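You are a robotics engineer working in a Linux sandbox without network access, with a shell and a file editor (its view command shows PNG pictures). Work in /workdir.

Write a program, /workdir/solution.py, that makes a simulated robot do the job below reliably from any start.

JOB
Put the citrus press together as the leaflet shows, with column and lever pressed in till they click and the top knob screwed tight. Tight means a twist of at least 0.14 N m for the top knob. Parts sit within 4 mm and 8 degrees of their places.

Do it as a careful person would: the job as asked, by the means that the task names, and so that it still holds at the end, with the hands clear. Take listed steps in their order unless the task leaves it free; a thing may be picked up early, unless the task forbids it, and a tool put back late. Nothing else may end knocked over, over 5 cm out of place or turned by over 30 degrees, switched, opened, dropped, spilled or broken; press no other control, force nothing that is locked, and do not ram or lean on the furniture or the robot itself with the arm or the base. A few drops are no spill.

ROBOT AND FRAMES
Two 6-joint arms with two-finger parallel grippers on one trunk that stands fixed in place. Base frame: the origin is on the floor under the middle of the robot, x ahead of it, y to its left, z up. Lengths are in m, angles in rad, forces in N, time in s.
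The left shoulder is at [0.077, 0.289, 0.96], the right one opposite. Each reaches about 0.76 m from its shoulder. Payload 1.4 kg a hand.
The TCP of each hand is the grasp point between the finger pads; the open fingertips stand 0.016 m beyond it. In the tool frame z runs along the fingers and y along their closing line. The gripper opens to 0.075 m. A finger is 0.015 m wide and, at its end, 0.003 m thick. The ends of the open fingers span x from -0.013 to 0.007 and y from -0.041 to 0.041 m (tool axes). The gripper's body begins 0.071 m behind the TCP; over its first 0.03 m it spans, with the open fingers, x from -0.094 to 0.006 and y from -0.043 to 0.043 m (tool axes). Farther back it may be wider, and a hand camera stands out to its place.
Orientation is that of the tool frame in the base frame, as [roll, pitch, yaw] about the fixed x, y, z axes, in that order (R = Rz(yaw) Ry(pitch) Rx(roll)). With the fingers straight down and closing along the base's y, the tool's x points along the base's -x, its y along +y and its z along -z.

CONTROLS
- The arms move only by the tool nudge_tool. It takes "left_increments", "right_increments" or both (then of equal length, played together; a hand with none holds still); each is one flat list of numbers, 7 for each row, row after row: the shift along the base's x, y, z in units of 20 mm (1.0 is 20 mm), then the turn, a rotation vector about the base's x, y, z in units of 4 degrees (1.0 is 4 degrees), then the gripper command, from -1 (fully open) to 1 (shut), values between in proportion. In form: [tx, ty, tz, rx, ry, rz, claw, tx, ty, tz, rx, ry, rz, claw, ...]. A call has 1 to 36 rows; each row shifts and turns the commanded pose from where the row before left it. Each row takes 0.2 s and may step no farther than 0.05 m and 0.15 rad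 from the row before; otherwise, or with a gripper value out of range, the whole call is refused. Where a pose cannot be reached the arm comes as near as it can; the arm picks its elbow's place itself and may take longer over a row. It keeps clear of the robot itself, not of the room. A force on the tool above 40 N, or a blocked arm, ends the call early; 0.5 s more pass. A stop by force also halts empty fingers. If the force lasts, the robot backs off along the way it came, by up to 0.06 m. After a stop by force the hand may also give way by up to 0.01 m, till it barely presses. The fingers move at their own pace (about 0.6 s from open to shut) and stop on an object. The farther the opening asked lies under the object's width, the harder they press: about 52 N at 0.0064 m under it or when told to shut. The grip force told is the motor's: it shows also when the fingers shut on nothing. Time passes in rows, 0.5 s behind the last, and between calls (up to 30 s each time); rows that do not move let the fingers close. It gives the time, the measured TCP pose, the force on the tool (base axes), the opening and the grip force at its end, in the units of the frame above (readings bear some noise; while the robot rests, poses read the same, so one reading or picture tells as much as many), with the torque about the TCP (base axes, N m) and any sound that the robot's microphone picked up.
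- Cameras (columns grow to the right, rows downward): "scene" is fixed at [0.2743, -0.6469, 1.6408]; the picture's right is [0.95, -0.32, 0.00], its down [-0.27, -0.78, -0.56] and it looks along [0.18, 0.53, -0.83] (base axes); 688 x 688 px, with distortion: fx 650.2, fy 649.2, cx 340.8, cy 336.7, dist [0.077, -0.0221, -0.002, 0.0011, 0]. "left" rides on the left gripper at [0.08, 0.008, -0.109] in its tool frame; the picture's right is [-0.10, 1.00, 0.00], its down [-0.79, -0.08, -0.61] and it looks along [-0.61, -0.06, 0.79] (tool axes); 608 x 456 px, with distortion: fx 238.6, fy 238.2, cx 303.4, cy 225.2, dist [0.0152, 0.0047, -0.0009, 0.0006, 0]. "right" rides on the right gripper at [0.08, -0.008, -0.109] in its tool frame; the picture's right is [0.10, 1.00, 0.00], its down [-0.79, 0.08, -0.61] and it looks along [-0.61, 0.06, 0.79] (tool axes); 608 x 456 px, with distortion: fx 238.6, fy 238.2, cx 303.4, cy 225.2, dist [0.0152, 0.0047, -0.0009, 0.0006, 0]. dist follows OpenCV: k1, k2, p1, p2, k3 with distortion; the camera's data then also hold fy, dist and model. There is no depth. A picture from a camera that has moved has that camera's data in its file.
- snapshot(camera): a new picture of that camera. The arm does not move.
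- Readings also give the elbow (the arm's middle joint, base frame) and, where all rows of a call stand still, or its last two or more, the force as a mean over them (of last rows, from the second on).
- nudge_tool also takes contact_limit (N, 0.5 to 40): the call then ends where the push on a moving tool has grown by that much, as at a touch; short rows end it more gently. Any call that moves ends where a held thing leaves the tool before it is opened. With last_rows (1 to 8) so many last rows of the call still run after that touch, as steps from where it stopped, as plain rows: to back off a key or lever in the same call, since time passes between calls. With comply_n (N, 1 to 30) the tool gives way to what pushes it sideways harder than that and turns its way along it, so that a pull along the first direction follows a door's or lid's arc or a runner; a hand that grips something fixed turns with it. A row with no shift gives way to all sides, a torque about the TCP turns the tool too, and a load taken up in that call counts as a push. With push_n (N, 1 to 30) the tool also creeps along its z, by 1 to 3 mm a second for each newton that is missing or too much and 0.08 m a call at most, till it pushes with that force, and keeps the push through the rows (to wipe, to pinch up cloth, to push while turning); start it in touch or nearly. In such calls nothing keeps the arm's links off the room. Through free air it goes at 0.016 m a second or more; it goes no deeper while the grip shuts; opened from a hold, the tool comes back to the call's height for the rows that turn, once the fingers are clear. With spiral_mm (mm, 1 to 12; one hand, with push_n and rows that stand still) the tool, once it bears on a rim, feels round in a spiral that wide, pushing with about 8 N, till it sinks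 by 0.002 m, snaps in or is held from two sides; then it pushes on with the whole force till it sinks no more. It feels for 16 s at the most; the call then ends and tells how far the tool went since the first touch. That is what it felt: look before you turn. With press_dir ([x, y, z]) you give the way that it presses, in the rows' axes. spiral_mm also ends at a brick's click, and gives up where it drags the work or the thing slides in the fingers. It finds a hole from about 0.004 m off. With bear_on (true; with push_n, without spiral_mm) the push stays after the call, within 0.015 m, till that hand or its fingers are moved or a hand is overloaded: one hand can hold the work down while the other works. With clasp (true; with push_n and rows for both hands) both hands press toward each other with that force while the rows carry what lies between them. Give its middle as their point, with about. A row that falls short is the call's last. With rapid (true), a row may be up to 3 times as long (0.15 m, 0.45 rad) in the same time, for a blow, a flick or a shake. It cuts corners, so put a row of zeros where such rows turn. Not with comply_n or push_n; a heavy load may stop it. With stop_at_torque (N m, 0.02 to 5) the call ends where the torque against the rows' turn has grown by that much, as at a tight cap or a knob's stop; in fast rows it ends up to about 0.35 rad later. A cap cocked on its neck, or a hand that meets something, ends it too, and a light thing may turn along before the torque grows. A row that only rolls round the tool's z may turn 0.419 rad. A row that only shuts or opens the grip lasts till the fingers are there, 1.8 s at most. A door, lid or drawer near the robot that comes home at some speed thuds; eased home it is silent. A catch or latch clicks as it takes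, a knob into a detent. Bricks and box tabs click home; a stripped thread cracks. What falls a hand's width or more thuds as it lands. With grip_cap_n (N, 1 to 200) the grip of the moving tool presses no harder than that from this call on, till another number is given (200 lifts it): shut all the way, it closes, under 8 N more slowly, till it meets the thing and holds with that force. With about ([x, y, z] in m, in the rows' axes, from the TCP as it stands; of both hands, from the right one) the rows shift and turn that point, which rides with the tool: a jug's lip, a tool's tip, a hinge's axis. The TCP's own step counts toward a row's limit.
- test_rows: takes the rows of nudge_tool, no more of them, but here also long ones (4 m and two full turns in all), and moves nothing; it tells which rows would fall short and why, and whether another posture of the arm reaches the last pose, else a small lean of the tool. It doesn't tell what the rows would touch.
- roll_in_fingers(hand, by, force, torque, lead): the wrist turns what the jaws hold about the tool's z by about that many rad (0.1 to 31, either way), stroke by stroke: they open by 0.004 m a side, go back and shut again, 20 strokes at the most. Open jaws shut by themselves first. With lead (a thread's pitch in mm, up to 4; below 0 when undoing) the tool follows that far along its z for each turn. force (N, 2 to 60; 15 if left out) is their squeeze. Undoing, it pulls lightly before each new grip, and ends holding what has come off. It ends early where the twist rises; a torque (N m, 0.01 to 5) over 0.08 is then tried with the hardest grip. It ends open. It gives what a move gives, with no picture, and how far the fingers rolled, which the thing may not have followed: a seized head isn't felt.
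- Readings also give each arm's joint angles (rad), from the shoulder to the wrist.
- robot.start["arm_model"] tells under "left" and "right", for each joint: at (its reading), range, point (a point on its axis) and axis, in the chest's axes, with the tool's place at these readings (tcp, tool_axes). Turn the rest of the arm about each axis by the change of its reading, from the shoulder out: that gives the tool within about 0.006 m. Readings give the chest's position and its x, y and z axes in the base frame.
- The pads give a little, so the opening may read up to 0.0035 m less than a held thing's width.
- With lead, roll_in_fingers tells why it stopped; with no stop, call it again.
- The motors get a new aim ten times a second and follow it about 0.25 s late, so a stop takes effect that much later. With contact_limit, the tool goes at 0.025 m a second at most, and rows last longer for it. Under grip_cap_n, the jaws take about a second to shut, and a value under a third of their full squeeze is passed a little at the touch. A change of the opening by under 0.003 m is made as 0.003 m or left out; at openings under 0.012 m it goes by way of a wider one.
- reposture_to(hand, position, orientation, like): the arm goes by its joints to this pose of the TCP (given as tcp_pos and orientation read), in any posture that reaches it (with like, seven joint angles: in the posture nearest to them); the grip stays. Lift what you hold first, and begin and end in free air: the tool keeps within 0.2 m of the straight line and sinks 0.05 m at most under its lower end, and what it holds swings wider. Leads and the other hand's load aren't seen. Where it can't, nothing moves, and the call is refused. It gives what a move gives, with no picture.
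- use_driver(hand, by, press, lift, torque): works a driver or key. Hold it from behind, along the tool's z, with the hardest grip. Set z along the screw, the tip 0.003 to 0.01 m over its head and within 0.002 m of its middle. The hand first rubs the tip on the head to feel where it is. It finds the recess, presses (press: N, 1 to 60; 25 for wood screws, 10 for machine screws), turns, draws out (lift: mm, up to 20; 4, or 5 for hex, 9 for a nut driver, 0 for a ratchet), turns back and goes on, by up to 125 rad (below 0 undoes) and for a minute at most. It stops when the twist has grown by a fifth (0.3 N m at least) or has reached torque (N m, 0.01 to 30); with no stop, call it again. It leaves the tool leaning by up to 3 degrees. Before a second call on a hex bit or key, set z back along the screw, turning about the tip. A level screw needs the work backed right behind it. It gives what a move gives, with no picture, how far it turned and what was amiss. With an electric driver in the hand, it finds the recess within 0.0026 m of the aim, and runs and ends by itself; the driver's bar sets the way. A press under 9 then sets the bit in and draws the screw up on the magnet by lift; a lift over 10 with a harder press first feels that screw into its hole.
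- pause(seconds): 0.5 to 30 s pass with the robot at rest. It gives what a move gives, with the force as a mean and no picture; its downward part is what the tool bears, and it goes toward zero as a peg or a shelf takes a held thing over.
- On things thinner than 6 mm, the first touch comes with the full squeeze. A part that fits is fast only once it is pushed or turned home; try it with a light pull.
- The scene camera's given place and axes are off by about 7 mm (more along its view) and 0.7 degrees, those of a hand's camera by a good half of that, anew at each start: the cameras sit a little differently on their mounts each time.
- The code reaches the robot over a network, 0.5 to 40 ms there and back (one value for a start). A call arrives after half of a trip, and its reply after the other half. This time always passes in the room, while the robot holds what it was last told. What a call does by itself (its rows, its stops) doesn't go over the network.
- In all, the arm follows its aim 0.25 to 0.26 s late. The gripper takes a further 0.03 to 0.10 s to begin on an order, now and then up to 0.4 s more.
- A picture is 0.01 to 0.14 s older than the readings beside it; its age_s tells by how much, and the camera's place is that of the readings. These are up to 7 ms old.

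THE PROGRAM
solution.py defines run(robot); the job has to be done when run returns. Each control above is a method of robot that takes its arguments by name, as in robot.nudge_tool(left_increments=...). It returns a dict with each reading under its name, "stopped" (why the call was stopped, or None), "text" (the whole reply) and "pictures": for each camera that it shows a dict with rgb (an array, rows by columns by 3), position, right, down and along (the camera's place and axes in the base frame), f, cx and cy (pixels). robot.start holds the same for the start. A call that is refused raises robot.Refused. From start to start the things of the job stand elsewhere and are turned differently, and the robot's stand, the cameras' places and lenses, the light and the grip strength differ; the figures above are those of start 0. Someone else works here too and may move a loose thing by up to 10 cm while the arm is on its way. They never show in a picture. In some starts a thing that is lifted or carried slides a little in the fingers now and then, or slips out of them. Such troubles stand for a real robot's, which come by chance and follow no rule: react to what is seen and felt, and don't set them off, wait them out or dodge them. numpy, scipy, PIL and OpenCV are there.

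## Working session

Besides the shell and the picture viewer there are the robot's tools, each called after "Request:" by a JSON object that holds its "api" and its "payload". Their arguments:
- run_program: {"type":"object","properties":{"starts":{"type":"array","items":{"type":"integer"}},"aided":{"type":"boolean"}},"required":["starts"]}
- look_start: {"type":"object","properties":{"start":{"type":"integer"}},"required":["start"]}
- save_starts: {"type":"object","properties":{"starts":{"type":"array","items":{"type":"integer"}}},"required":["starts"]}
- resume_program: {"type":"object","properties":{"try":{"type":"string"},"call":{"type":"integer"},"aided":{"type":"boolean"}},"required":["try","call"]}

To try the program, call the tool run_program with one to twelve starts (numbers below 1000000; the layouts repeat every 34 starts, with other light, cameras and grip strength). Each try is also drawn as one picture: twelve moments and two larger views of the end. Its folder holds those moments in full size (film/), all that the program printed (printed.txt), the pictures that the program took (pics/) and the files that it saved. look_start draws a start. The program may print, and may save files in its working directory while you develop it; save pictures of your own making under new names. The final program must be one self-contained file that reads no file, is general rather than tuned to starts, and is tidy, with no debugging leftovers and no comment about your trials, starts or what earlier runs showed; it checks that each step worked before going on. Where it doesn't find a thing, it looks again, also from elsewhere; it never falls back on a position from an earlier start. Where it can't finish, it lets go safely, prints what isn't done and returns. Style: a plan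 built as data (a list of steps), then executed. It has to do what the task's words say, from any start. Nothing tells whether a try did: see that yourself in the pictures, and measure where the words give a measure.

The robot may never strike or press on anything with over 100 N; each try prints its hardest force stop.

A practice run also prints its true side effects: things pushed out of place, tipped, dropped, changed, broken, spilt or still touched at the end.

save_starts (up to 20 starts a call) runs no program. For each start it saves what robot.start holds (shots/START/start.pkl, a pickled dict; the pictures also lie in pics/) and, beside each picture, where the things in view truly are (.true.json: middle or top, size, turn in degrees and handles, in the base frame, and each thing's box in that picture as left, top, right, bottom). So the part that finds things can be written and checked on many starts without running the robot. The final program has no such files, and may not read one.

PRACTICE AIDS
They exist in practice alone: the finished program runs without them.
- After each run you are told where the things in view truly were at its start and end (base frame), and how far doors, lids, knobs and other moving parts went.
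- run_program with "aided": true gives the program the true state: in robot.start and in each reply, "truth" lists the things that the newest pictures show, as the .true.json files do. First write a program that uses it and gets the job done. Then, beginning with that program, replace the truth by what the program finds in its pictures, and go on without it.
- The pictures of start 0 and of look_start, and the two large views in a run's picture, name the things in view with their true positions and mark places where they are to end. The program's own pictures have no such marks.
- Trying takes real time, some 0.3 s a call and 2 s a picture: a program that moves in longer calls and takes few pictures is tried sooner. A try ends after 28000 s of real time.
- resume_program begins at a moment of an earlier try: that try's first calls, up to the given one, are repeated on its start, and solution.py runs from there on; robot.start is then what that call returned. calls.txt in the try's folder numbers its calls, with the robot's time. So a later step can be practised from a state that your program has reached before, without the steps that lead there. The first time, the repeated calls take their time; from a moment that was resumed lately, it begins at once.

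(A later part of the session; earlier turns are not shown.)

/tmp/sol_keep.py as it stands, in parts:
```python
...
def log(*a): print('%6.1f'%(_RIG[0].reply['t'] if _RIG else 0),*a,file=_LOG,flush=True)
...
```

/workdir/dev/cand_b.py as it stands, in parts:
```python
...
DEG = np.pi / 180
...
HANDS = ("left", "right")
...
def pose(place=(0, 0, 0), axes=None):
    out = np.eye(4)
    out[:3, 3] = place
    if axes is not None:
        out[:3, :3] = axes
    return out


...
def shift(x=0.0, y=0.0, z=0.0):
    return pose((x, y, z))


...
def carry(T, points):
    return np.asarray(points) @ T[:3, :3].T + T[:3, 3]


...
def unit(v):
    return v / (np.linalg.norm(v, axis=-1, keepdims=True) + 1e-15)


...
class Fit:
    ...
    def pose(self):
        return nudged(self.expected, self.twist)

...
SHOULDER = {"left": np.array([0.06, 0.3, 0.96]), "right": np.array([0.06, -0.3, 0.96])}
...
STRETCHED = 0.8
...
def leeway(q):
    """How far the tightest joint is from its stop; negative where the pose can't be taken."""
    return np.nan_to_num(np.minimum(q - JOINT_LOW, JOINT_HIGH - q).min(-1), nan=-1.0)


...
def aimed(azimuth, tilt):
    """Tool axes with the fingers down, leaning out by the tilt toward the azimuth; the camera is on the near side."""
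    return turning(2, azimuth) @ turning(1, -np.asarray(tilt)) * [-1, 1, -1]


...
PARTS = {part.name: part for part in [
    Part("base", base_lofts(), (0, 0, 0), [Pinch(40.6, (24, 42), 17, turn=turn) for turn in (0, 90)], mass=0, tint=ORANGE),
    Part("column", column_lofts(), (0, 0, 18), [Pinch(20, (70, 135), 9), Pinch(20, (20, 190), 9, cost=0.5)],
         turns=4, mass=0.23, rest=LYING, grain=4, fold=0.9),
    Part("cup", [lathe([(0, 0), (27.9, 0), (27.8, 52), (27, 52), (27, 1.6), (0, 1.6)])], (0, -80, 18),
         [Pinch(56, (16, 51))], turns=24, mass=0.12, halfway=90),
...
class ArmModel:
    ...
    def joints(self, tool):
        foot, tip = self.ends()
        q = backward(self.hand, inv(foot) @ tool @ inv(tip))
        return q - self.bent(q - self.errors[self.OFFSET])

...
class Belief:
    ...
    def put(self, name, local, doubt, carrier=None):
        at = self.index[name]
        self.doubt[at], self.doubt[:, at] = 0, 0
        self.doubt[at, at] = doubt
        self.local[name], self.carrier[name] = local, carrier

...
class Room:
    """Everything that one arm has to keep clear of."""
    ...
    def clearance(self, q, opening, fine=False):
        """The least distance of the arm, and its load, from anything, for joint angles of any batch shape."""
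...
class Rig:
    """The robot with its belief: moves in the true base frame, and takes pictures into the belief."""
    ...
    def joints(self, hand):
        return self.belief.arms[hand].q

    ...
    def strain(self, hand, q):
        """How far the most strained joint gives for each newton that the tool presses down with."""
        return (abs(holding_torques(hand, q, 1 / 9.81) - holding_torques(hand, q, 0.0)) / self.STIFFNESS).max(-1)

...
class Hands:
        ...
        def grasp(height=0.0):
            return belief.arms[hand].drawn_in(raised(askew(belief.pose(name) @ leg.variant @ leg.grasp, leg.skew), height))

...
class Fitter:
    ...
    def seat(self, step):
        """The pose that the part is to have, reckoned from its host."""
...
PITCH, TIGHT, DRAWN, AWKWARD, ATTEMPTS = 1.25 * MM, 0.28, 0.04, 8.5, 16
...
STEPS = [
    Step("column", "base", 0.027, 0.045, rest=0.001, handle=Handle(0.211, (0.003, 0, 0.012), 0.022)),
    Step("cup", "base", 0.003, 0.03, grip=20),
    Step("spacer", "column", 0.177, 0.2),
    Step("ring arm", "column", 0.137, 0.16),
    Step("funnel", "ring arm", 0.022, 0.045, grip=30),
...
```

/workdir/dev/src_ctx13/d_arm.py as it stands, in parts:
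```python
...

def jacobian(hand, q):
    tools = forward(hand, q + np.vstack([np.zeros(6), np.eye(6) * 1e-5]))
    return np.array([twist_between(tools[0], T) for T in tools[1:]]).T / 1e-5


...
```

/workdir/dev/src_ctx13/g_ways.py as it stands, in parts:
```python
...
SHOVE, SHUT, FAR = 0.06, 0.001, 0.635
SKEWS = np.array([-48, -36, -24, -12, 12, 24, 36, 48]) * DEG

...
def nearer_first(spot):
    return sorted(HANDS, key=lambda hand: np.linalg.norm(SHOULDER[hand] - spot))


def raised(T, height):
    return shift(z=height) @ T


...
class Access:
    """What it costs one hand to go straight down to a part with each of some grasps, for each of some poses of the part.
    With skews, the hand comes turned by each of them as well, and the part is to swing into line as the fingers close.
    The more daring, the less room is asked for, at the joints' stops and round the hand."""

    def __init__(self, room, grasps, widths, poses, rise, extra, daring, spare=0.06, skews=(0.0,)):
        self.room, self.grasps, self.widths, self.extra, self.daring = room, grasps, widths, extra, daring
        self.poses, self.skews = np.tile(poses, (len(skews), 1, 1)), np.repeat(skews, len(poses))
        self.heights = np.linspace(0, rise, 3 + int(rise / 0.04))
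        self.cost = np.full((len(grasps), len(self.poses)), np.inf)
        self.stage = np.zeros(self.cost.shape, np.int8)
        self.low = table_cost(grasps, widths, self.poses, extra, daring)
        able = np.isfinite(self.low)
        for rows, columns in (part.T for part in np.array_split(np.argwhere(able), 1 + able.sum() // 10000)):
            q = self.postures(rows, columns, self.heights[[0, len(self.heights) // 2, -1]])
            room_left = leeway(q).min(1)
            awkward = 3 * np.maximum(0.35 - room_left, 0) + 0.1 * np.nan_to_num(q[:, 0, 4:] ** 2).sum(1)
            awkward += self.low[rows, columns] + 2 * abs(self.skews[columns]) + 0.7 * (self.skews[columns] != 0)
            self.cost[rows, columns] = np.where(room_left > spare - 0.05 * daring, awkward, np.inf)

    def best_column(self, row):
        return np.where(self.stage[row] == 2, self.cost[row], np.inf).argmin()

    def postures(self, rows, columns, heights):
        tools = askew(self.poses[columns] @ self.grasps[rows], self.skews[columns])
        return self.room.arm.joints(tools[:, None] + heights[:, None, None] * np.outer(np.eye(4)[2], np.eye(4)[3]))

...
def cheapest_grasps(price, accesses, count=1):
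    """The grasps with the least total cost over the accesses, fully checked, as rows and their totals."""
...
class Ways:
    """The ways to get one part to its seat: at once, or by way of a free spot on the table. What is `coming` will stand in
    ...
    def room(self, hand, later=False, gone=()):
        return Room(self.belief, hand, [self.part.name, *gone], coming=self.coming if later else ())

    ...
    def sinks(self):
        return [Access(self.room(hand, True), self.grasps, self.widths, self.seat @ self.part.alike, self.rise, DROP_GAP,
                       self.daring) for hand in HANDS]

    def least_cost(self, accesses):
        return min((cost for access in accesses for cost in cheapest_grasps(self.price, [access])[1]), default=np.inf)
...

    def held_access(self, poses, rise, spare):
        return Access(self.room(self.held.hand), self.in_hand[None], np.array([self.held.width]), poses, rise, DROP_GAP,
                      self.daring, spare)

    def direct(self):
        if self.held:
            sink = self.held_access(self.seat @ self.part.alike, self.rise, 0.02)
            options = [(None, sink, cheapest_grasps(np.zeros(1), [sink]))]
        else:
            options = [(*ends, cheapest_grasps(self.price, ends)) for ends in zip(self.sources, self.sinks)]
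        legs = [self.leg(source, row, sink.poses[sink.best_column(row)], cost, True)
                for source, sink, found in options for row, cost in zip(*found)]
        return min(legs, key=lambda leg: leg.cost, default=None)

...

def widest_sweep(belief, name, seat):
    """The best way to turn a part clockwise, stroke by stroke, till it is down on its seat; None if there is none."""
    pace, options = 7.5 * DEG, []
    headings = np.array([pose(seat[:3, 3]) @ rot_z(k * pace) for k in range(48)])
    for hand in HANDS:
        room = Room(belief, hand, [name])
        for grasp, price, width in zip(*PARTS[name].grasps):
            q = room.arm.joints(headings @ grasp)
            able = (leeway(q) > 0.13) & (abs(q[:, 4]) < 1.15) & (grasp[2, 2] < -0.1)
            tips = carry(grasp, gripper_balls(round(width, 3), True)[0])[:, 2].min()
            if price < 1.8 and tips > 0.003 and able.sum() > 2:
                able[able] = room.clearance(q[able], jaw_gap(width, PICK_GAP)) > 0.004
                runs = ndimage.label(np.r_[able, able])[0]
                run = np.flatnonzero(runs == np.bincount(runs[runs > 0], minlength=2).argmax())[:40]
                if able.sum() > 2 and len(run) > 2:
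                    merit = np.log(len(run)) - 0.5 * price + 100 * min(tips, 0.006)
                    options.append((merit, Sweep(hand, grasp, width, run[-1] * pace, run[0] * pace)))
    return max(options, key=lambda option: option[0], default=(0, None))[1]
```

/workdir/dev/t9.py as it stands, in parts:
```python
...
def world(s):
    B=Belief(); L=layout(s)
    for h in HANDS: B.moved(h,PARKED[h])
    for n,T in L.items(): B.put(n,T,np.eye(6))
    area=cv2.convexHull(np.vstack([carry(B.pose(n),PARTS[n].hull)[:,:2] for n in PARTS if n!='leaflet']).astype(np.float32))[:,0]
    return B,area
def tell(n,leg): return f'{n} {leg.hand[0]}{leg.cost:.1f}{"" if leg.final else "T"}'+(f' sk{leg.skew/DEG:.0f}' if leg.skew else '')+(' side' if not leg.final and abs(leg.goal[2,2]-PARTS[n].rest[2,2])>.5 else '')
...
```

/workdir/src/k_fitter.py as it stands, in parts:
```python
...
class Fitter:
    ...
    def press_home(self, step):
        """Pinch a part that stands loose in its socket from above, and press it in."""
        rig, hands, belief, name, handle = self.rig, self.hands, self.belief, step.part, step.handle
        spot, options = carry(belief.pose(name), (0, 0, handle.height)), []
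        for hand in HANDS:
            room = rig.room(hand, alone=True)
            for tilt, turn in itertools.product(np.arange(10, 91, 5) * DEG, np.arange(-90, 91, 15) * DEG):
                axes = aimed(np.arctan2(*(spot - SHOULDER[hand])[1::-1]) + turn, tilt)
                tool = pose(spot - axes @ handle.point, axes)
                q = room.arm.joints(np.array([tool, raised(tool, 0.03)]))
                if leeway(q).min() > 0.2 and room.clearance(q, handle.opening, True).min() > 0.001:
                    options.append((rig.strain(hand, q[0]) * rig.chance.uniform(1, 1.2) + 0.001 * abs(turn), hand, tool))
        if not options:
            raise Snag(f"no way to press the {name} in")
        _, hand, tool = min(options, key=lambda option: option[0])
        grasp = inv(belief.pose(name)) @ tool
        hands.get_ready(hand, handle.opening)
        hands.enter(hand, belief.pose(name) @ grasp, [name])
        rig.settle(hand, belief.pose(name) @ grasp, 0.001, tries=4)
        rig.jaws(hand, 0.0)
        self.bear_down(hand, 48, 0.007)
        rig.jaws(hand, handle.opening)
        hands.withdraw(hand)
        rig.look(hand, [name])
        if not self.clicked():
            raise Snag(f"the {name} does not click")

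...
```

View /workdir/v/a.png

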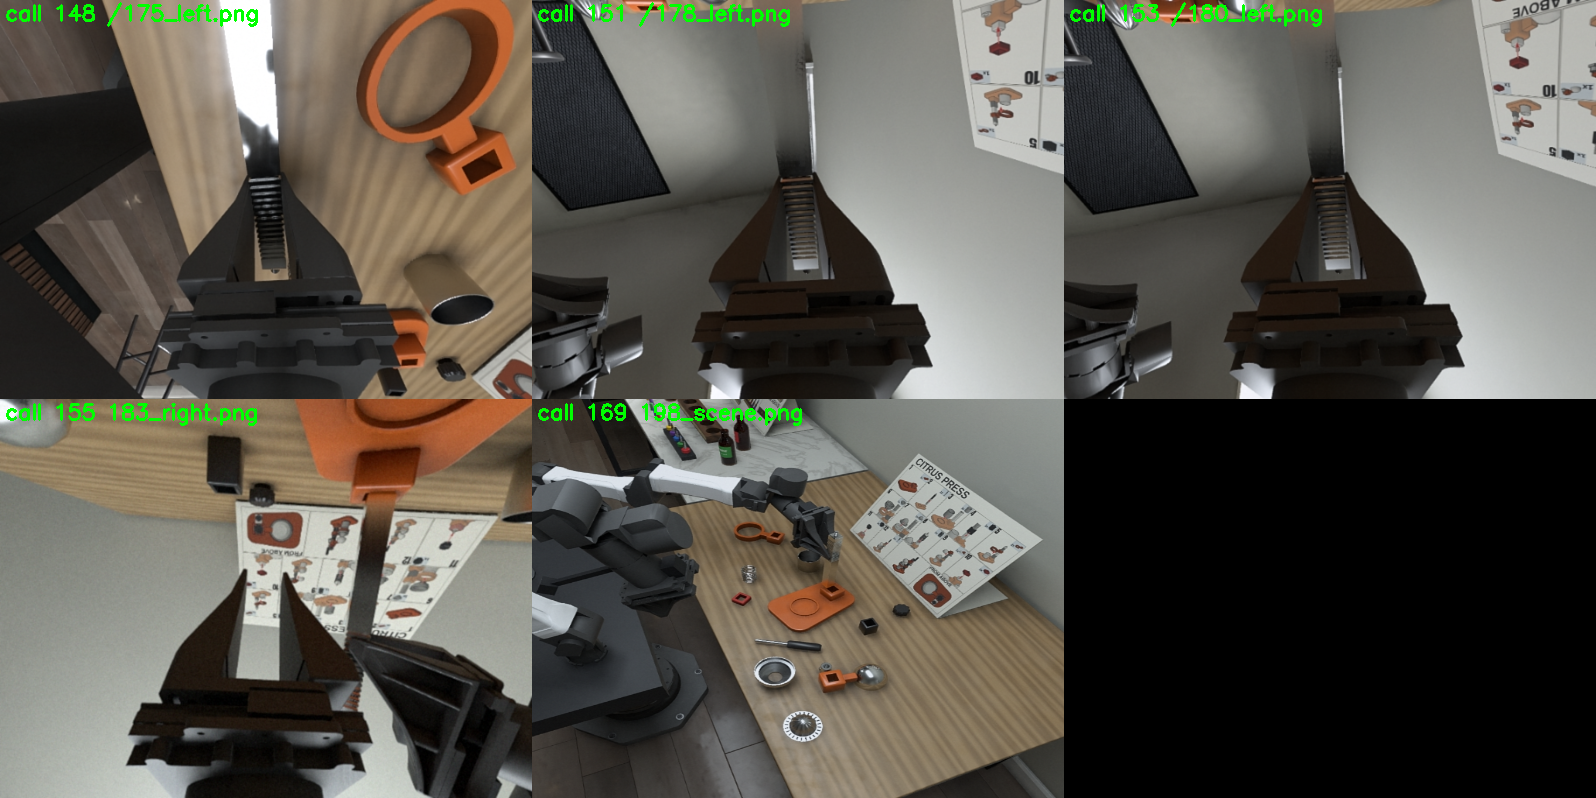

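```bash
cd /workdir; cat > solution.py <<'E'
def run(robot):
    print(robot.start["text"][:1500])
E
```

```text
(no output)
```

Request:
{"api": "resume_program", "payload": {"try": "066_start1041", "call": 158}}

```text
start 1041: the program ran to its end; ended at 391 s after 0 calls; force stops 1, the hardest at 40 N; side effects: press column is still touched; picture: runs/067_start1041/film.png
truly, at the start (base frame, m): press base middle [0.528, -0.254, 0.762], turned -76.0 degrees; juice cup middle [0.733, -0.537, 0.766], turned -31.0 degrees; square spacer middle [0.706, -0.242, 0.76], turned 149.0 degrees; ring arm middle [0.521, 0.086, 0.753], turned -138.0 degrees; juice funnel middle [0.363, -0.438, 0.761], turned 69.0 degrees; strainer cone middle [0.364, -0.575, 0.76], turned 77.0 degrees; return spring middle [0.43, -0.094, 0.764], turned 57.0 degrees; press head middle [0.504, -0.499, 0.762], turned 81.0 degrees; rubber buffer middle [0.668, 0.089, 0.748], turned -57.0 degrees; square column middle [0.392, 0.073, 0.75], turned 94.0 degrees; top knob middle [0.701, -0.352, 0.752], turned -169.0 degrees; press lever middle [0.627, -0.533, 0.751], turned -167.0 degrees
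truly, at the end (base frame, m): press base middle [0.528, -0.254, 0.762], turned -76.0 degrees; juice cup middle [0.585, -0.1, 0.766], turned 24.0 degrees; square spacer middle [0.603, -0.378, 0.76], turned 178.0 degrees; ring arm middle [0.521, 0.086, 0.753], turned -138.0 degrees; juice funnel middle [0.363, -0.438, 0.761], turned 69.0 degrees; strainer cone middle [0.364, -0.575, 0.76], turned 77.0 degrees; press head middle [0.504, -0.499, 0.762], turned 81.0 degrees; rubber buffer middle [0.383, -0.17, 0.748], turned -55.0 degrees; square column middle [0.571, -0.236, 0.893], turned -80.0 degrees; top knob middle [0.701, -0.352, 0.752], turned -169.0 degrees; press lever middle [0.422, -0.36, 0.751], turned -122.0 degrees; press leaflet middle [0.858, -0.192, 0.873], turned -89.0 degrees
t: 390.5
left_tcp_pos: [0.5675, -0.2363, 0.9276]
left_orientation: [-2.569, 1.511, 2.334]
left_wrist_force: [3.8, -2.2, 0.1]
left_moment: [0.11, 0.04, -0.03]
left_opening: 0.0197
left_grasp_force: 58.0
left_joint angles: [0.665, 1.443, 0.0, 0.401, -0.209, 0.855, -0.01]
left_elbow: [0.2819, 0.1259, 0.993]
right_tcp_pos: [0.5222, -0.3253, 0.851]
right_orientation: [-3.126, 0.986, 3.051]
right_wrist_force: [-0.6, -0.7, -0.5]
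right_moment: [0.03, -0.02, 0.0]
right_opening: 0.0238
right_grasp_force: 0.1
right_joint angles: [-0.035, 0.374, 0.0, 2.264, -0.48, 1.632, 0.031]
right_elbow: [0.1761, -0.3039, 1.2059]
left joints allow a turn about the tool's z of: [1.92, 0.0]
chest position: [-0.0001, 0.0001, 0.9601]
chest axes: [[1.0, 0.0, 0.0], [0.0, 1.0, 0.0], [0.0, 0.0, 1.0]]
stops so far: 1, the hardest at 40 N
stopped in row 1 (left hand): the force on the tool passed its limit at 40 N (the readings are from after the stop); the commanded pose is now the measured one
```

```bash
cd /workdir; cp dev/cand_b.py solution.py
```

```text
(no output)
```

```bash
cd /workdir; cat dev/t9.py; cat dev/t38.py | head -40
```

```text
from lib import *
import resource
cached()
def world(s):
    B=Belief(); L=layout(s)
    for h in HANDS: B.moved(h,PARKED[h])
    for n,T in L.items(): B.put(n,T,np.eye(6))
    area=cv2.convexHull(np.vstack([carry(B.pose(n),PARTS[n].hull)[:,:2] for n in PARTS if n!='leaflet']).astype(np.float32))[:,0]
    return B,area
def tell(n,leg): return f'{n} {leg.hand[0]}{leg.cost:.1f}{"" if leg.final else "T"}'+(f' sk{leg.skew/DEG:.0f}' if leg.skew else '')+(' side' if not leg.final and abs(leg.goal[2,2]-PARTS[n].rest[2,2])>.5 else '')
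if __name__=='__main__':
  for s in map(int,sys.argv[1:]):
    B,area=world(s); out=[]; t=time.time(); seat=lambda n:B.pose('base')@PARTS[n].seat
    for k,st in enumerate(STEPS[1:],1):
        n=st.part; W=Ways(B,n,seat(n),st.rise,area,coming=[(PARTS[x.part],seat(x.part)) for x in STEPS[:k]])
        if W.gets_cut_off():
            leg=W.best(False); out.append('STAGE '+(tell(n,leg) if leg else n+' none'))
            if leg: B.put(n,leg.goal,np.eye(6))
    for st in STEPS:
        n=st.part; W=Ways(B,n,seat(n),st.rise,area); leg=W.best()
        if leg is None:
            out.append(n+' NONE:'+' '.join(h[0]+('p' if len(cheapest_grasps(W.price,[W.sources[i]])[0]) else '-')+('g' if len(cheapest_grasps(W.price,[W.sinks[i]])[0]) else '-') for i,h in enumerate(HANDS)))
        elif leg.cost>3.5 or not leg.final: out.append(tell(n,leg))
        B.put(n,seat(n),np.eye(6))
    print(s,' | '.join(out),'(%ds %dMB)'%(time.time()-t,resource.getrusage(0).ru_maxrss//1024),flush=True)
from lib import *
import lib
cached()
r,v,t=state(sorted(glob.glob('/workdir/runs/046_start49/o/*.pkl'))[-1]); B=r.belief
cp=pickle.load(open('/workdir/runs/046_start49/cp_773.pkl','rb'))[4]
f=Fitter.__new__(Fitter); f.belief=B; step=STEPS[-1]
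for daring in (1.3,1.6,2):
    W=Ways(B,'lever',f.seat(step),step.rise,cp['area'],daring=daring); L=W.best()
    if not L: print(daring,None); continue
    T=askew(W.lies@L.variant@L.grasp,L.skew); q=B.arms['right'].joints(np.array([T,raised(T,0.05)]))
    p,rad=gripper_balls(round(jaw_gap(L.width,PICK_GAP),3),True)
    print(daring,L.final,L.skew,L.cost,L.width,L.grasp[:3,3]*1e3,'z',T[:3,2],'y',T[:3,1],'leeway',leeway(q),q,'low',(carry(T,p)[:,2]-rad).min()*1e3-740)
print(JOINT_LOW,JOINT_HIGH)
```

```bash
cd /workdir; rm -rf dev/src_ctx14; cp -r src dev/src_ctx14; python - <<'E'
import re
p='/workdir/src/g_ways.py'; s=open(p).read()
s=s.replace('''    The more daring, the less room is asked for, at the joints' stops and round the hand."""

    def __init__(self, room, grasps, widths, poses, rise, extra, daring, spare=0.06, skews=(0.0,)):''','''    The more daring, the less room is asked for, at the joints' stops and round the hand. A nearly straight arm falls short of
    its readings, which is dear where the place has to be met exactly."""

    def __init__(self, room, grasps, widths, poses, rise, extra, daring, spare=0.06, skews=(0.0,), exact=False):''')
s=s.replace('''            self.cost[rows, columns] = np.where(room_left >''','''            awkward += exact * EXACT * np.maximum(STRETCHED + 0.08 - q[..., 2].min(1), 0)
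            self.cost[rows, columns] = np.where(room_left >''')
s=s.replace('''                       self.daring) for hand in HANDS]

    def least_cost''','''                       self.daring, exact=True) for hand in HANDS]

    def least_cost''')
s=s.replace('''    def held_access(self, poses, rise, spare):''','''    def held_access(self, poses, rise, spare, exact=False):''')
s=s.replace('''                      self.daring, spare)

    def direct''','''                      self.daring, spare, exact=exact)

    def direct''')
s=s.replace("self.rise, 0.02)","self.rise, 0.02, exact=True)")
s=s.replace("SKEWS = np.array","EXACT = 20\nSKEWS = np.array")
open(p,'w').write(s)
E
diff -r src dev/src_ctx14
cat > dev/t56.py <<'E'
from t9 import *
import lib
for s in map(int,sys.argv[1:]):
    B,area=world(s); out=[]; t=time.time(); seat=lambda n:B.pose('base')@PARTS[n].seat
    lies=B.pose('base'); hand=nearer_first(lies[:3,3])[0]; way=(SHOULDER[hand]-lies[:3,3])*(1,1,0)
    if np.linalg.norm(way)>FAR: B.put('base',shift(*DRAWN*unit(way))@lies,np.eye(6)); out.append('drawn')
    for st in STEPS:
        n=st.part; r=[]
        for ex in (0,20):
            lib.EXACT=ex
            W=Ways(B,n,seat(n),st.rise,area)
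            leg=W.direct()
            if leg:
                q=B.arms[leg.hand].joints(np.array([raised(leg.goal,h)@leg.grasp for h in (0,st.rise)])); e=q[:,2].min()
                r.append(f'{leg.hand[0]}{leg.cost:.1f}/{e:.2f}')
                if e>0.88 and not ex: r=None; break
                if ex and leg.cost>3:
                    L=W.best(); r.append('-> '+tell('',L))
            else:
                best=(np.inf,0,'-')
                for a in W.sinks:
                    rows,c=cheapest_grasps(W.price,[a])
                    if len(rows) and c[0]<best[0]: best=(c[0],a.postures(rows[:1],np.array([a.best_column(rows[0])]),a.heights)[0,:,2].min(),a.room.arm.hand[0])
                r.append('sink %.1f/%.2f%s'%best)
                if best[1]>0.88 and not ex: r=None; break
        if r: out.append(n+' '+' '.join(r))
        B.put(n,seat(n),np.eye(6))
    print(s,'%.3f'%np.linalg.norm(way),' | '.join(out),'(%ds)'%(time.time()-t),flush=True)
E
cd dev; python t56.py $(seq 0 2 33) > /tmp/a.txt 2>&1 & python t56.py $(seq 1 2 33) > /tmp/b.txt 2>&1; wait; sort -n /tmp/a.txt /tmp/b.txt
```

```text
diff -r src/g_ways.py dev/src_ctx14/g_ways.py
7d6
< EXACT = 20
49,50c48
<     The more daring, the less room is asked for, at the joints' stops and round the hand. A nearly straight arm falls short of
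<     its readings, which is dear where the place has to be met exactly."""
---
>     The more daring, the less room is asked for, at the joints' stops and round the hand."""
52c50
<     def __init__(self, room, grasps, widths, poses, rise, extra, daring, spare=0.06, skews=(0.0,), exact=False):
---
>     def __init__(self, room, grasps, widths, poses, rise, extra, daring, spare=0.06, skews=(0.0,)):
65d62
<             awkward += exact * EXACT * np.maximum(STRETCHED + 0.08 - q[..., 2].min(1), 0)
151c148
<                        self.daring, exact=True) for hand in HANDS]
---
>                        self.daring) for hand in HANDS]
180c177
<     def held_access(self, poses, rise, spare, exact=False):
---
>     def held_access(self, poses, rise, spare):
182c179
<                       self.daring, spare, exact=exact)
---
>                       self.daring, spare)
186c183
<             sink = self.held_access(self.seat @ self.part.alike, self.rise, 0.02, exact=True)
---
>             sink = self.held_access(self.seat @ self.part.alike, self.rise, 0.02)
                                                                                                                                                                                        ~~~~~^^^
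                               ~~~~^^^^^^
    L=W.best(); r.append('-> '+tell('',L))
    def tell(n,leg): return f'{n} {leg.hand[0]}{leg.cost:.1f}{"" if leg.final else "T"}'+(f' sk{leg.skew/DEG:.0f}' if leg.skew else '')+(' side' if not leg.final and abs(leg.goal[2,2]-PARTS[n].rest[2,2])>.5 else '')
  File "/workdir/dev/t56.py", line 18, in <module>
  File "/workdir/dev/t9.py", line 10, in tell
0 0.495  (15s)
KeyError: ''
Traceback (most recent call last):
1 0.452  (19s)
2 0.534 buffer r2.4/0.84 r2.7/1.27 (14s)
3 0.505 head r2.2/0.76 r3.9/0.80 ->  r3.9 (16s)
4 0.385  (11s)
6 0.404  (11s)
8 0.516 ring arm l2.4/0.78 l3.2/1.07 ->  l3.2 (10s)
10 0.527  (8s)
12 0.381  (8s)
14 0.551  (9s)
16 0.429 buffer l2.5/0.76 l2.7/1.19 (10s)
18 0.340  (11s)
20 0.426 funnel l1.6/0.86 l1.6/0.97 (10s)
22 0.483  (11s)
24 0.455  (9s)
26 0.409  (8s)
28 0.541 column l1.2/0.77 l1.5/0.88 (7s)
30 0.411  (7s)
32 0.376 spring l0.3/0.84 r0.4/2.15 (10s)
```

```bash
cd /workdir/dev; sed -i "s/tell('',L)/tell(n,L)/" t56.py; python t56.py 5 7 9 11 13 15 17 > /tmp/a.txt 2>&1 & python t56.py 19 21 23 25 27 29 31 33 > /tmp/b.txt 2>&1; wait; sort -n /tmp/a.txt /tmp/b.txt
```

```text
5 0.463 ring arm l5.2/0.55 l11.9/0.55 -> ring arm l4.0T | buffer l3.0/0.88 l3.0/0.88 -> buffer l3.0 (18s)
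7 0.287  (16s)
9 0.527 buffer l3.0/0.84 l3.8/0.84 -> buffer l3.8 (14s)
11 0.447  (14s)
13 0.450 cup r0.4/0.87 r0.5/0.87 (14s)
15 0.573 lever sink 0.3/0.83r sink 0.3/1.84r (19s)
17 0.318  (17s)
19 0.378  (17s)
21 0.525 column l1.8/0.54 l6.3/0.66 -> column r3.6T (14s)
23 0.439  (14s)
25 0.489 ring arm l4.4/0.73 l5.6/1.09 -> ring arm l3.8T | buffer l2.5/0.85 l2.7/1.01 (22s)
27 0.547 buffer l2.9/0.82 l4.2/0.82 -> buffer l4.2 (12s)
29 0.664 drawn | spacer r2.3/0.57 r8.3/0.58 -> spacer l2.7T side | head r1.5/0.56 r2.9/0.85 (15s)
31 0.539 buffer r2.6/0.73 r2.7/1.19 (14s)
33 0.457 spring l2.3/0.52 l9.4/0.52 -> spring l1.6T (13s)
```

```bash
cd /workdir/dev; cat > t57.py <<'E'
from t9 import *
import lib,inspect
src=open('/workdir/src/g_ways.py').read(); a=src.index('def widest_sweep')
exec(src[a:].split('\n\n\n')[0].replace('def widest_sweep','def sweep2').replace('(leeway(q) > 0.13) &','(leeway(q) > 0.13) & (q[:, 2] > STRETCHED) &'),lib.__dict__)
for s in map(int,sys.argv[1:]):
    B,area=world(s); out=[]; seat=lambda n:B.pose('base')@PARTS[n].seat
    lies=B.pose('base'); hand=nearer_first(lies[:3,3])[0]; way=(SHOULDER[hand]-lies[:3,3])*(1,1,0)
    if np.linalg.norm(way)>FAR: B.put('base',shift(*DRAWN*unit(way))@lies,np.eye(6))
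    for st in STEPS:
        n=st.part; B.put(n,seat(n),np.eye(6))
        if st.screwed:
            for f in (widest_sweep,lib.sweep2):
                w=f(B,n,seat(n))
                if not w: out.append('none'); continue
                q=B.arms[w.hand].joints(np.array([w.tool(seat(n)[:3,3],a) for a in np.linspace(w.first,w.last,20)]))
                out.append(f'sweep {w.hand[0]} {(w.first-w.last)/DEG:.0f} e{q[:,2].min():.2f}')
        if st.handle:
            handle=st.handle; spot=carry(B.pose(n),(0,0,handle.height)); options=[]
            for hand in HANDS:
                room=Room(B,hand)
                for tilt, turn in itertools.product(np.arange(10, 91, 5) * DEG, np.arange(-90, 91, 15) * DEG):
                    axes = aimed(np.arctan2(*(spot - SHOULDER[hand])[1::-1]) + turn, tilt)
                    tool = pose(spot - axes @ handle.point, axes)
                    q = room.arm.joints(np.array([tool, raised(tool, 0.03)]))
                    if leeway(q).min() > 0.2 and room.clearance(q, handle.opening, True).min() > 0.001:
                        options.append((Rig.strain(Rig,hand,q[0])+0.001*abs(turn),q[:,2].min(),hand[0]))
            o=sorted(options); near=[x[1] for x in o if x[0]<1.2*o[0][0]]; ok=[x for x in o if x[1]>0.8]
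            out.append(f'{n} {o[0][0]*1e3:.1f}/{o[0][1]:.2f}{o[0][2]} min {min(near):.2f} -> '+(f'{ok[0][0]*1e3:.1f}/{ok[0][1]:.2f}' if ok else 'NONE'))
    print(s,' | '.join(out),flush=True)
E
python t57.py $(seq 0 2 33) > /tmp/a.txt 2>&1 & python t57.py $(seq 1 2 33) > /tmp/b.txt 2>&1; wait; sort -n /tmp/a.txt /tmp/b.txt
```

```text
0 column 5.9/0.71r min 0.68 -> 6.1/0.99 | sweep r 135 e0.78 | sweep r 135 e0.85 | lever 7.4/0.84r min 0.80 -> 7.4/0.84
1 column 5.4/1.12r min 0.88 -> 5.4/1.12 | sweep l 142 e0.96 | sweep l 142 e0.96 | lever 6.1/0.80r min 0.70 -> 6.1/0.80
2 column 7.0/0.66r min 0.66 -> 7.5/0.88 | sweep r 127 e0.59 | sweep r 112 e0.83 | lever 8.1/0.71r min 0.71 -> 8.2/0.87
3 column 6.1/0.89r min 0.74 -> 6.1/0.89 | sweep r 135 e0.73 | sweep r 128 e0.87 | lever 6.1/0.69r min 0.69 -> 7.4/0.96
4 column 4.6/1.37r min 1.21 -> 4.6/1.37 | sweep r 150 e1.36 | sweep r 150 e1.36 | lever 4.7/1.23r min 1.16 -> 4.7/1.23
5 column 5.5/1.04r min 0.80 -> 5.5/1.04 | sweep r 142 e0.98 | sweep r 142 e0.98 | lever 5.0/1.06r min 0.98 -> 5.0/1.06
6 column 4.8/1.41r min 1.10 -> 4.8/1.41 | sweep r 150 e1.26 | sweep r 150 e1.26 | lever 5.1/1.02r min 1.00 -> 5.1/1.02
7 column 3.6/1.61r min 1.61 -> 3.6/1.61 | sweep r 225 e1.64 | sweep r 225 e1.64 | lever 4.2/1.54r min 1.51 -> 4.2/1.54
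8 column 6.2/0.78r min 0.74 -> 6.9/0.86 | sweep r 128 e0.77 | sweep r 128 e0.88 | lever 7.0/0.66r min 0.66 -> 7.4/0.87
9 column 7.0/0.76r min 0.67 -> 7.5/0.94 | sweep r 120 e0.82 | sweep r 120 e0.82 | lever 7.5/0.77r min 0.72 -> 8.1/0.84
10 column 7.0/0.76r min 0.73 -> 7.5/0.94 | sweep r 128 e0.62 | sweep r 120 e0.80 | lever 8.3/1.08r min 0.86 -> 8.3/1.08
11 column 5.3/1.15r min 0.90 -> 5.3/1.15 | sweep r 142 e1.10 | sweep r 142 e1.10 | lever 5.2/0.95r min 0.93 -> 5.2/0.95
12 column 4.5/1.39r min 1.23 -> 4.5/1.39 | sweep r 157 e1.31 | sweep r 157 e1.31 | lever 4.9/1.10r min 1.03 -> 4.9/1.10
13 column 5.4/1.13r min 0.91 -> 5.4/1.13 | sweep r 142 e1.09 | sweep r 142 e1.09 | lever 6.1/0.82r min 0.82 -> 6.1/0.82
14 column 8.1/0.74r min 0.68 -> 8.2/0.90 | sweep r 120 e0.64 | sweep r 105 e0.81 | lever 8.2/0.77r min 0.77 -> 8.4/0.81
15 column 8.5/1.18r min 0.72 -> 8.5/1.18 | sweep r 105 e0.70 | sweep r 97 e0.80 | lever 8.4/1.12r min 0.71 -> 8.4/1.12
16 column 5.1/1.27r min 1.05 -> 5.1/1.27 | sweep r 150 e1.16 | sweep r 150 e1.16 | lever 6.0/0.90r min 0.90 -> 6.0/0.90
17 column 3.7/1.47r min 1.47 -> 3.7/1.47 | sweep r 225 e1.49 | sweep r 225 e1.49 | lever 4.2/1.31r min 1.31 -> 4.2/1.31
18 column 4.0/1.47r min 1.35 -> 4.0/1.47 | sweep r 225 e1.37 | sweep r 225 e1.37 | lever 4.3/1.26r min 1.17 -> 4.3/1.26
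19 column 4.5/1.41r min 1.26 -> 4.5/1.41 | sweep r 157 e1.36 | sweep r 157 e1.36 | lever 4.2/1.28r min 1.27 -> 4.2/1.28
20 column 5.1/1.29r min 1.07 -> 5.1/1.29 | sweep r 142 e1.15 | sweep r 142 e1.15 | lever 5.0/1.09r min 1.01 -> 5.0/1.09
21 column 6.3/0.66r min 0.66 -> 7.5/0.96 | sweep r 128 e0.67 | sweep r 120 e0.81 | lever 8.2/0.79r min 0.79 -> 8.8/1.30
22 column 5.8/0.85r min 0.74 -> 5.8/0.85 | sweep r 135 e0.93 | sweep r 135 e0.93 | lever 6.1/0.82r min 0.82 -> 6.1/0.82
23 column 5.2/1.20r min 0.97 -> 5.2/1.20 | sweep r 150 e1.10 | sweep r 150 e1.10 | lever 5.1/1.04r min 1.02 -> 5.1/1.04
24 column 5.4/1.09r min 0.86 -> 5.4/1.09 | sweep r 142 e1.05 | sweep r 142 e1.05 | lever 5.4/0.80r min 0.80 -> 5.9/0.91
25 column 5.9/0.79r min 0.69 -> 6.1/1.04 | sweep l 135 e0.66 | sweep r 135 e0.86 | lever 6.1/0.87r min 0.84 -> 6.1/0.87
26 column 4.8/1.38r min 1.06 -> 4.8/1.38 | sweep r 150 e1.21 | sweep r 150 e1.21 | lever 4.6/1.10r min 1.10 -> 4.6/1.10
27 column 7.5/0.73r min 0.66 -> 8.1/0.80 | sweep r 120 e0.60 | sweep r 112 e0.85 | lever 8.1/0.66r min 0.66 -> 8.2/0.84
28 column 7.5/0.80r min 0.74 -> 8.1/0.86 | sweep r 120 e0.76 | sweep r 112 e0.86 | lever 8.2/0.77r min 0.77 -> 8.7/1.29
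29 column 8.5/0.68r min 0.68 -> 9.0/0.94 | sweep r 68 e0.67 | sweep r 60 e0.82 | lever 8.5/0.74r min 0.74 -> 9.0/1.01
30 column 4.9/1.37r min 1.04 -> 4.9/1.37 | sweep r 150 e1.21 | sweep r 150 e1.21 | lever 4.4/1.22r min 1.21 -> 4.4/1.22
31 column 7.5/0.82r min 0.77 -> 7.5/0.82 | sweep r 120 e0.61 | sweep r 112 e0.88 | lever 8.1/0.69r min 0.69 -> 8.2/0.85
32 column 4.4/1.42r min 1.27 -> 4.4/1.42 | sweep r 158 e1.28 | sweep r 158 e1.28 | lever 4.4/1.23r min 1.22 -> 4.4/1.23
33 column 5.4/1.08r min 0.85 -> 5.4/1.08 | sweep r 142 e1.07 | sweep r 142 e1.07 | lever 5.0/1.06r min 0.98 -> 5.0/1.06
```

```bash
cd /workdir; python - <<'E'
p='/workdir/src/g_ways.py'; s=open(p).read()
s=s.replace("EXACT = 20\n","")
s=s.replace("awkward += exact * EXACT * np.maximum(STRETCHED + 0.08 - q[..., 2].min(1), 0)","awkward += 20 * exact * overstretch(q).max(1)")
s=s.replace('''        for grasp, price, width in zip(*PARTS[name].grasps):
            q = room.arm.joints(headings @ grasp)
            able = (leeway(q) > 0.13) & (abs(q[:, 4]) < 1.15) & (grasp[2, 2] < -0.1)''','''        for (grasp, price, width), bend in itertools.product(zip(*PARTS[name].grasps), (STRETCHED, 0)):
            q = room.arm.joints(headings @ grasp)
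            able = (leeway(q) > 0.13) & (q[:, 2] > bend) & (abs(q[:, 4]) < 1.15) & (grasp[2, 2] < -0.1)''')
s=s.replace("merit = np.log(len(run)) - 0.5 * price + 100 * min(tips, 0.006)","merit = np.log(len(run)) - 0.5 * price + 100 * min(tips, 0.006) + bend")
s=s.replace('''    The more daring, the less room is asked for, at the joints' stops and round the hand. A nearly straight arm falls short of
    its readings, which is dear where the place has to be met exactly."""''','''    The more daring, the less room is asked for, at the joints' stops and round the hand. Where the place has to be met
    exactly, a stretched arm is dear."""''')
open(p,'w').write(s)
p='/workdir/src/d_arm.py'; s=open(p).read()
s=s.replace('''def jacobian(hand, q):''','''def overstretch(q):
    """How far the elbow is into the range where the tool falls short of its readings."""
    return np.maximum(STRETCHED + 0.08 - q[..., 2], 0)


def jacobian(hand, q):''')
open(p,'w').write(s)
p='/workdir/src/k_fitter.py'; s=open(p).read()
s=s.replace('''                    options.append((rig.strain(hand, q[0]) * rig.chance.uniform(1, 1.2) + 0.001 * abs(turn), hand, tool))''','''                    cost = rig.strain(hand, q[0]) * rig.chance.uniform(1, 1.2) + 0.001 * abs(turn) + 0.02 * overstretch(q[0])
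                    options.append((cost, hand, tool))''')
open(p,'w').write(s)
E
diff -r src dev/src_ctx14; cd dev; sed -i 's/for f in (widest_sweep,lib.sweep2)/for f in (widest_sweep,)/; /^exec(src/d' t57.py; time python t57.py 2 25 29; python t9.py 5 21 29 33; cd ..; python dev/build.py; cp solution.py dev/cand_c.py
```

```text
diff -r src/d_arm.py dev/src_ctx14/d_arm.py
69,73d68
< def overstretch(q):
<     """How far the elbow is into the range where the tool falls short of its readings."""
<     return np.maximum(STRETCHED + 0.08 - q[..., 2], 0)
< 
< 
diff -r src/g_ways.py dev/src_ctx14/g_ways.py
48,49c48
<     The more daring, the less room is asked for, at the joints' stops and round the hand. Where the place has to be met
<     exactly, a stretched arm is dear."""
---
>     The more daring, the less room is asked for, at the joints' stops and round the hand."""
51c50
<     def __init__(self, room, grasps, widths, poses, rise, extra, daring, spare=0.06, skews=(0.0,), exact=False):
---
>     def __init__(self, room, grasps, widths, poses, rise, extra, daring, spare=0.06, skews=(0.0,)):
64d62
<             awkward += 20 * exact * overstretch(q).max(1)
150c148
<                        self.daring, exact=True) for hand in HANDS]
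---
>                        self.daring) for hand in HANDS]
179c177
<     def held_access(self, poses, rise, spare, exact=False):
---
>     def held_access(self, poses, rise, spare):
181c179
<                       self.daring, spare, exact=exact)
---
>                       self.daring, spare)
185c183
<             sink = self.held_access(self.seat @ self.part.alike, self.rise, 0.02, exact=True)
---
>             sink = self.held_access(self.seat @ self.part.alike, self.rise, 0.02)
307c305
<         for (grasp, price, width), bend in itertools.product(zip(*PARTS[name].grasps), (STRETCHED, 0)):
---
>         for grasp, price, width in zip(*PARTS[name].grasps):
309c307
<             able = (leeway(q) > 0.13) & (q[:, 2] > bend) & (abs(q[:, 4]) < 1.15) & (grasp[2, 2] < -0.1)
---
>             able = (leeway(q) > 0.13) & (abs(q[:, 4]) < 1.15) & (grasp[2, 2] < -0.1)
316c314
<                     merit = np.log(len(run)) - 0.5 * price + 100 * min(tips, 0.006) + bend
---
>                     merit = np.log(len(run)) - 0.5 * price + 100 * min(tips, 0.006)
diff -r src/k_fitter.py dev/src_ctx14/k_fitter.py
332,333c332
<                     cost = rig.strain(hand, q[0]) * rig.chance.uniform(1, 1.2) + 0.001 * abs(turn) + 0.02 * overstretch(q[0])
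<                     options.append((cost, hand, tool))
---
>                     options.append((rig.strain(hand, q[0]) * rig.chance.uniform(1, 1.2) + 0.001 * abs(turn), hand, tool))
2 column 7.0/0.66r min 0.66 -> 7.5/0.88 | sweep r 112 e0.83 | lever 8.1/0.71r min 0.71 -> 8.2/0.87
25 column 5.9/0.79r min 0.69 -> 6.1/1.04 | sweep r 135 e0.86 | lever 6.1/0.87r min 0.84 -> 6.1/0.87
29 column 8.5/0.68r min 0.68 -> 9.0/0.94 | sweep r 60 e0.82 | lever 8.5/0.74r min 0.74 -> 9.0/1.01
5 ring arm l4.0T (13s 158MB)
21 STAGE spacer r3.0T | STAGE buffer l6.8T | STAGE lever r6.5T | column r3.6T | head r2.3T (22s 193MB)
29 STAGE lever r8.7T sk-36 | spacer l7.5T side | ring arm l3.7 | spring r4.6 | head NONE:l-g rpg | buffer l5.8T side | knob NONE:l-g rpg (28s 202MB)
33 STAGE lever r4.8T | spring l1.6T (18s 202MB)
2706 lines
real	0m15.139s
user	0m15.247s
sys	0m0.115s
```

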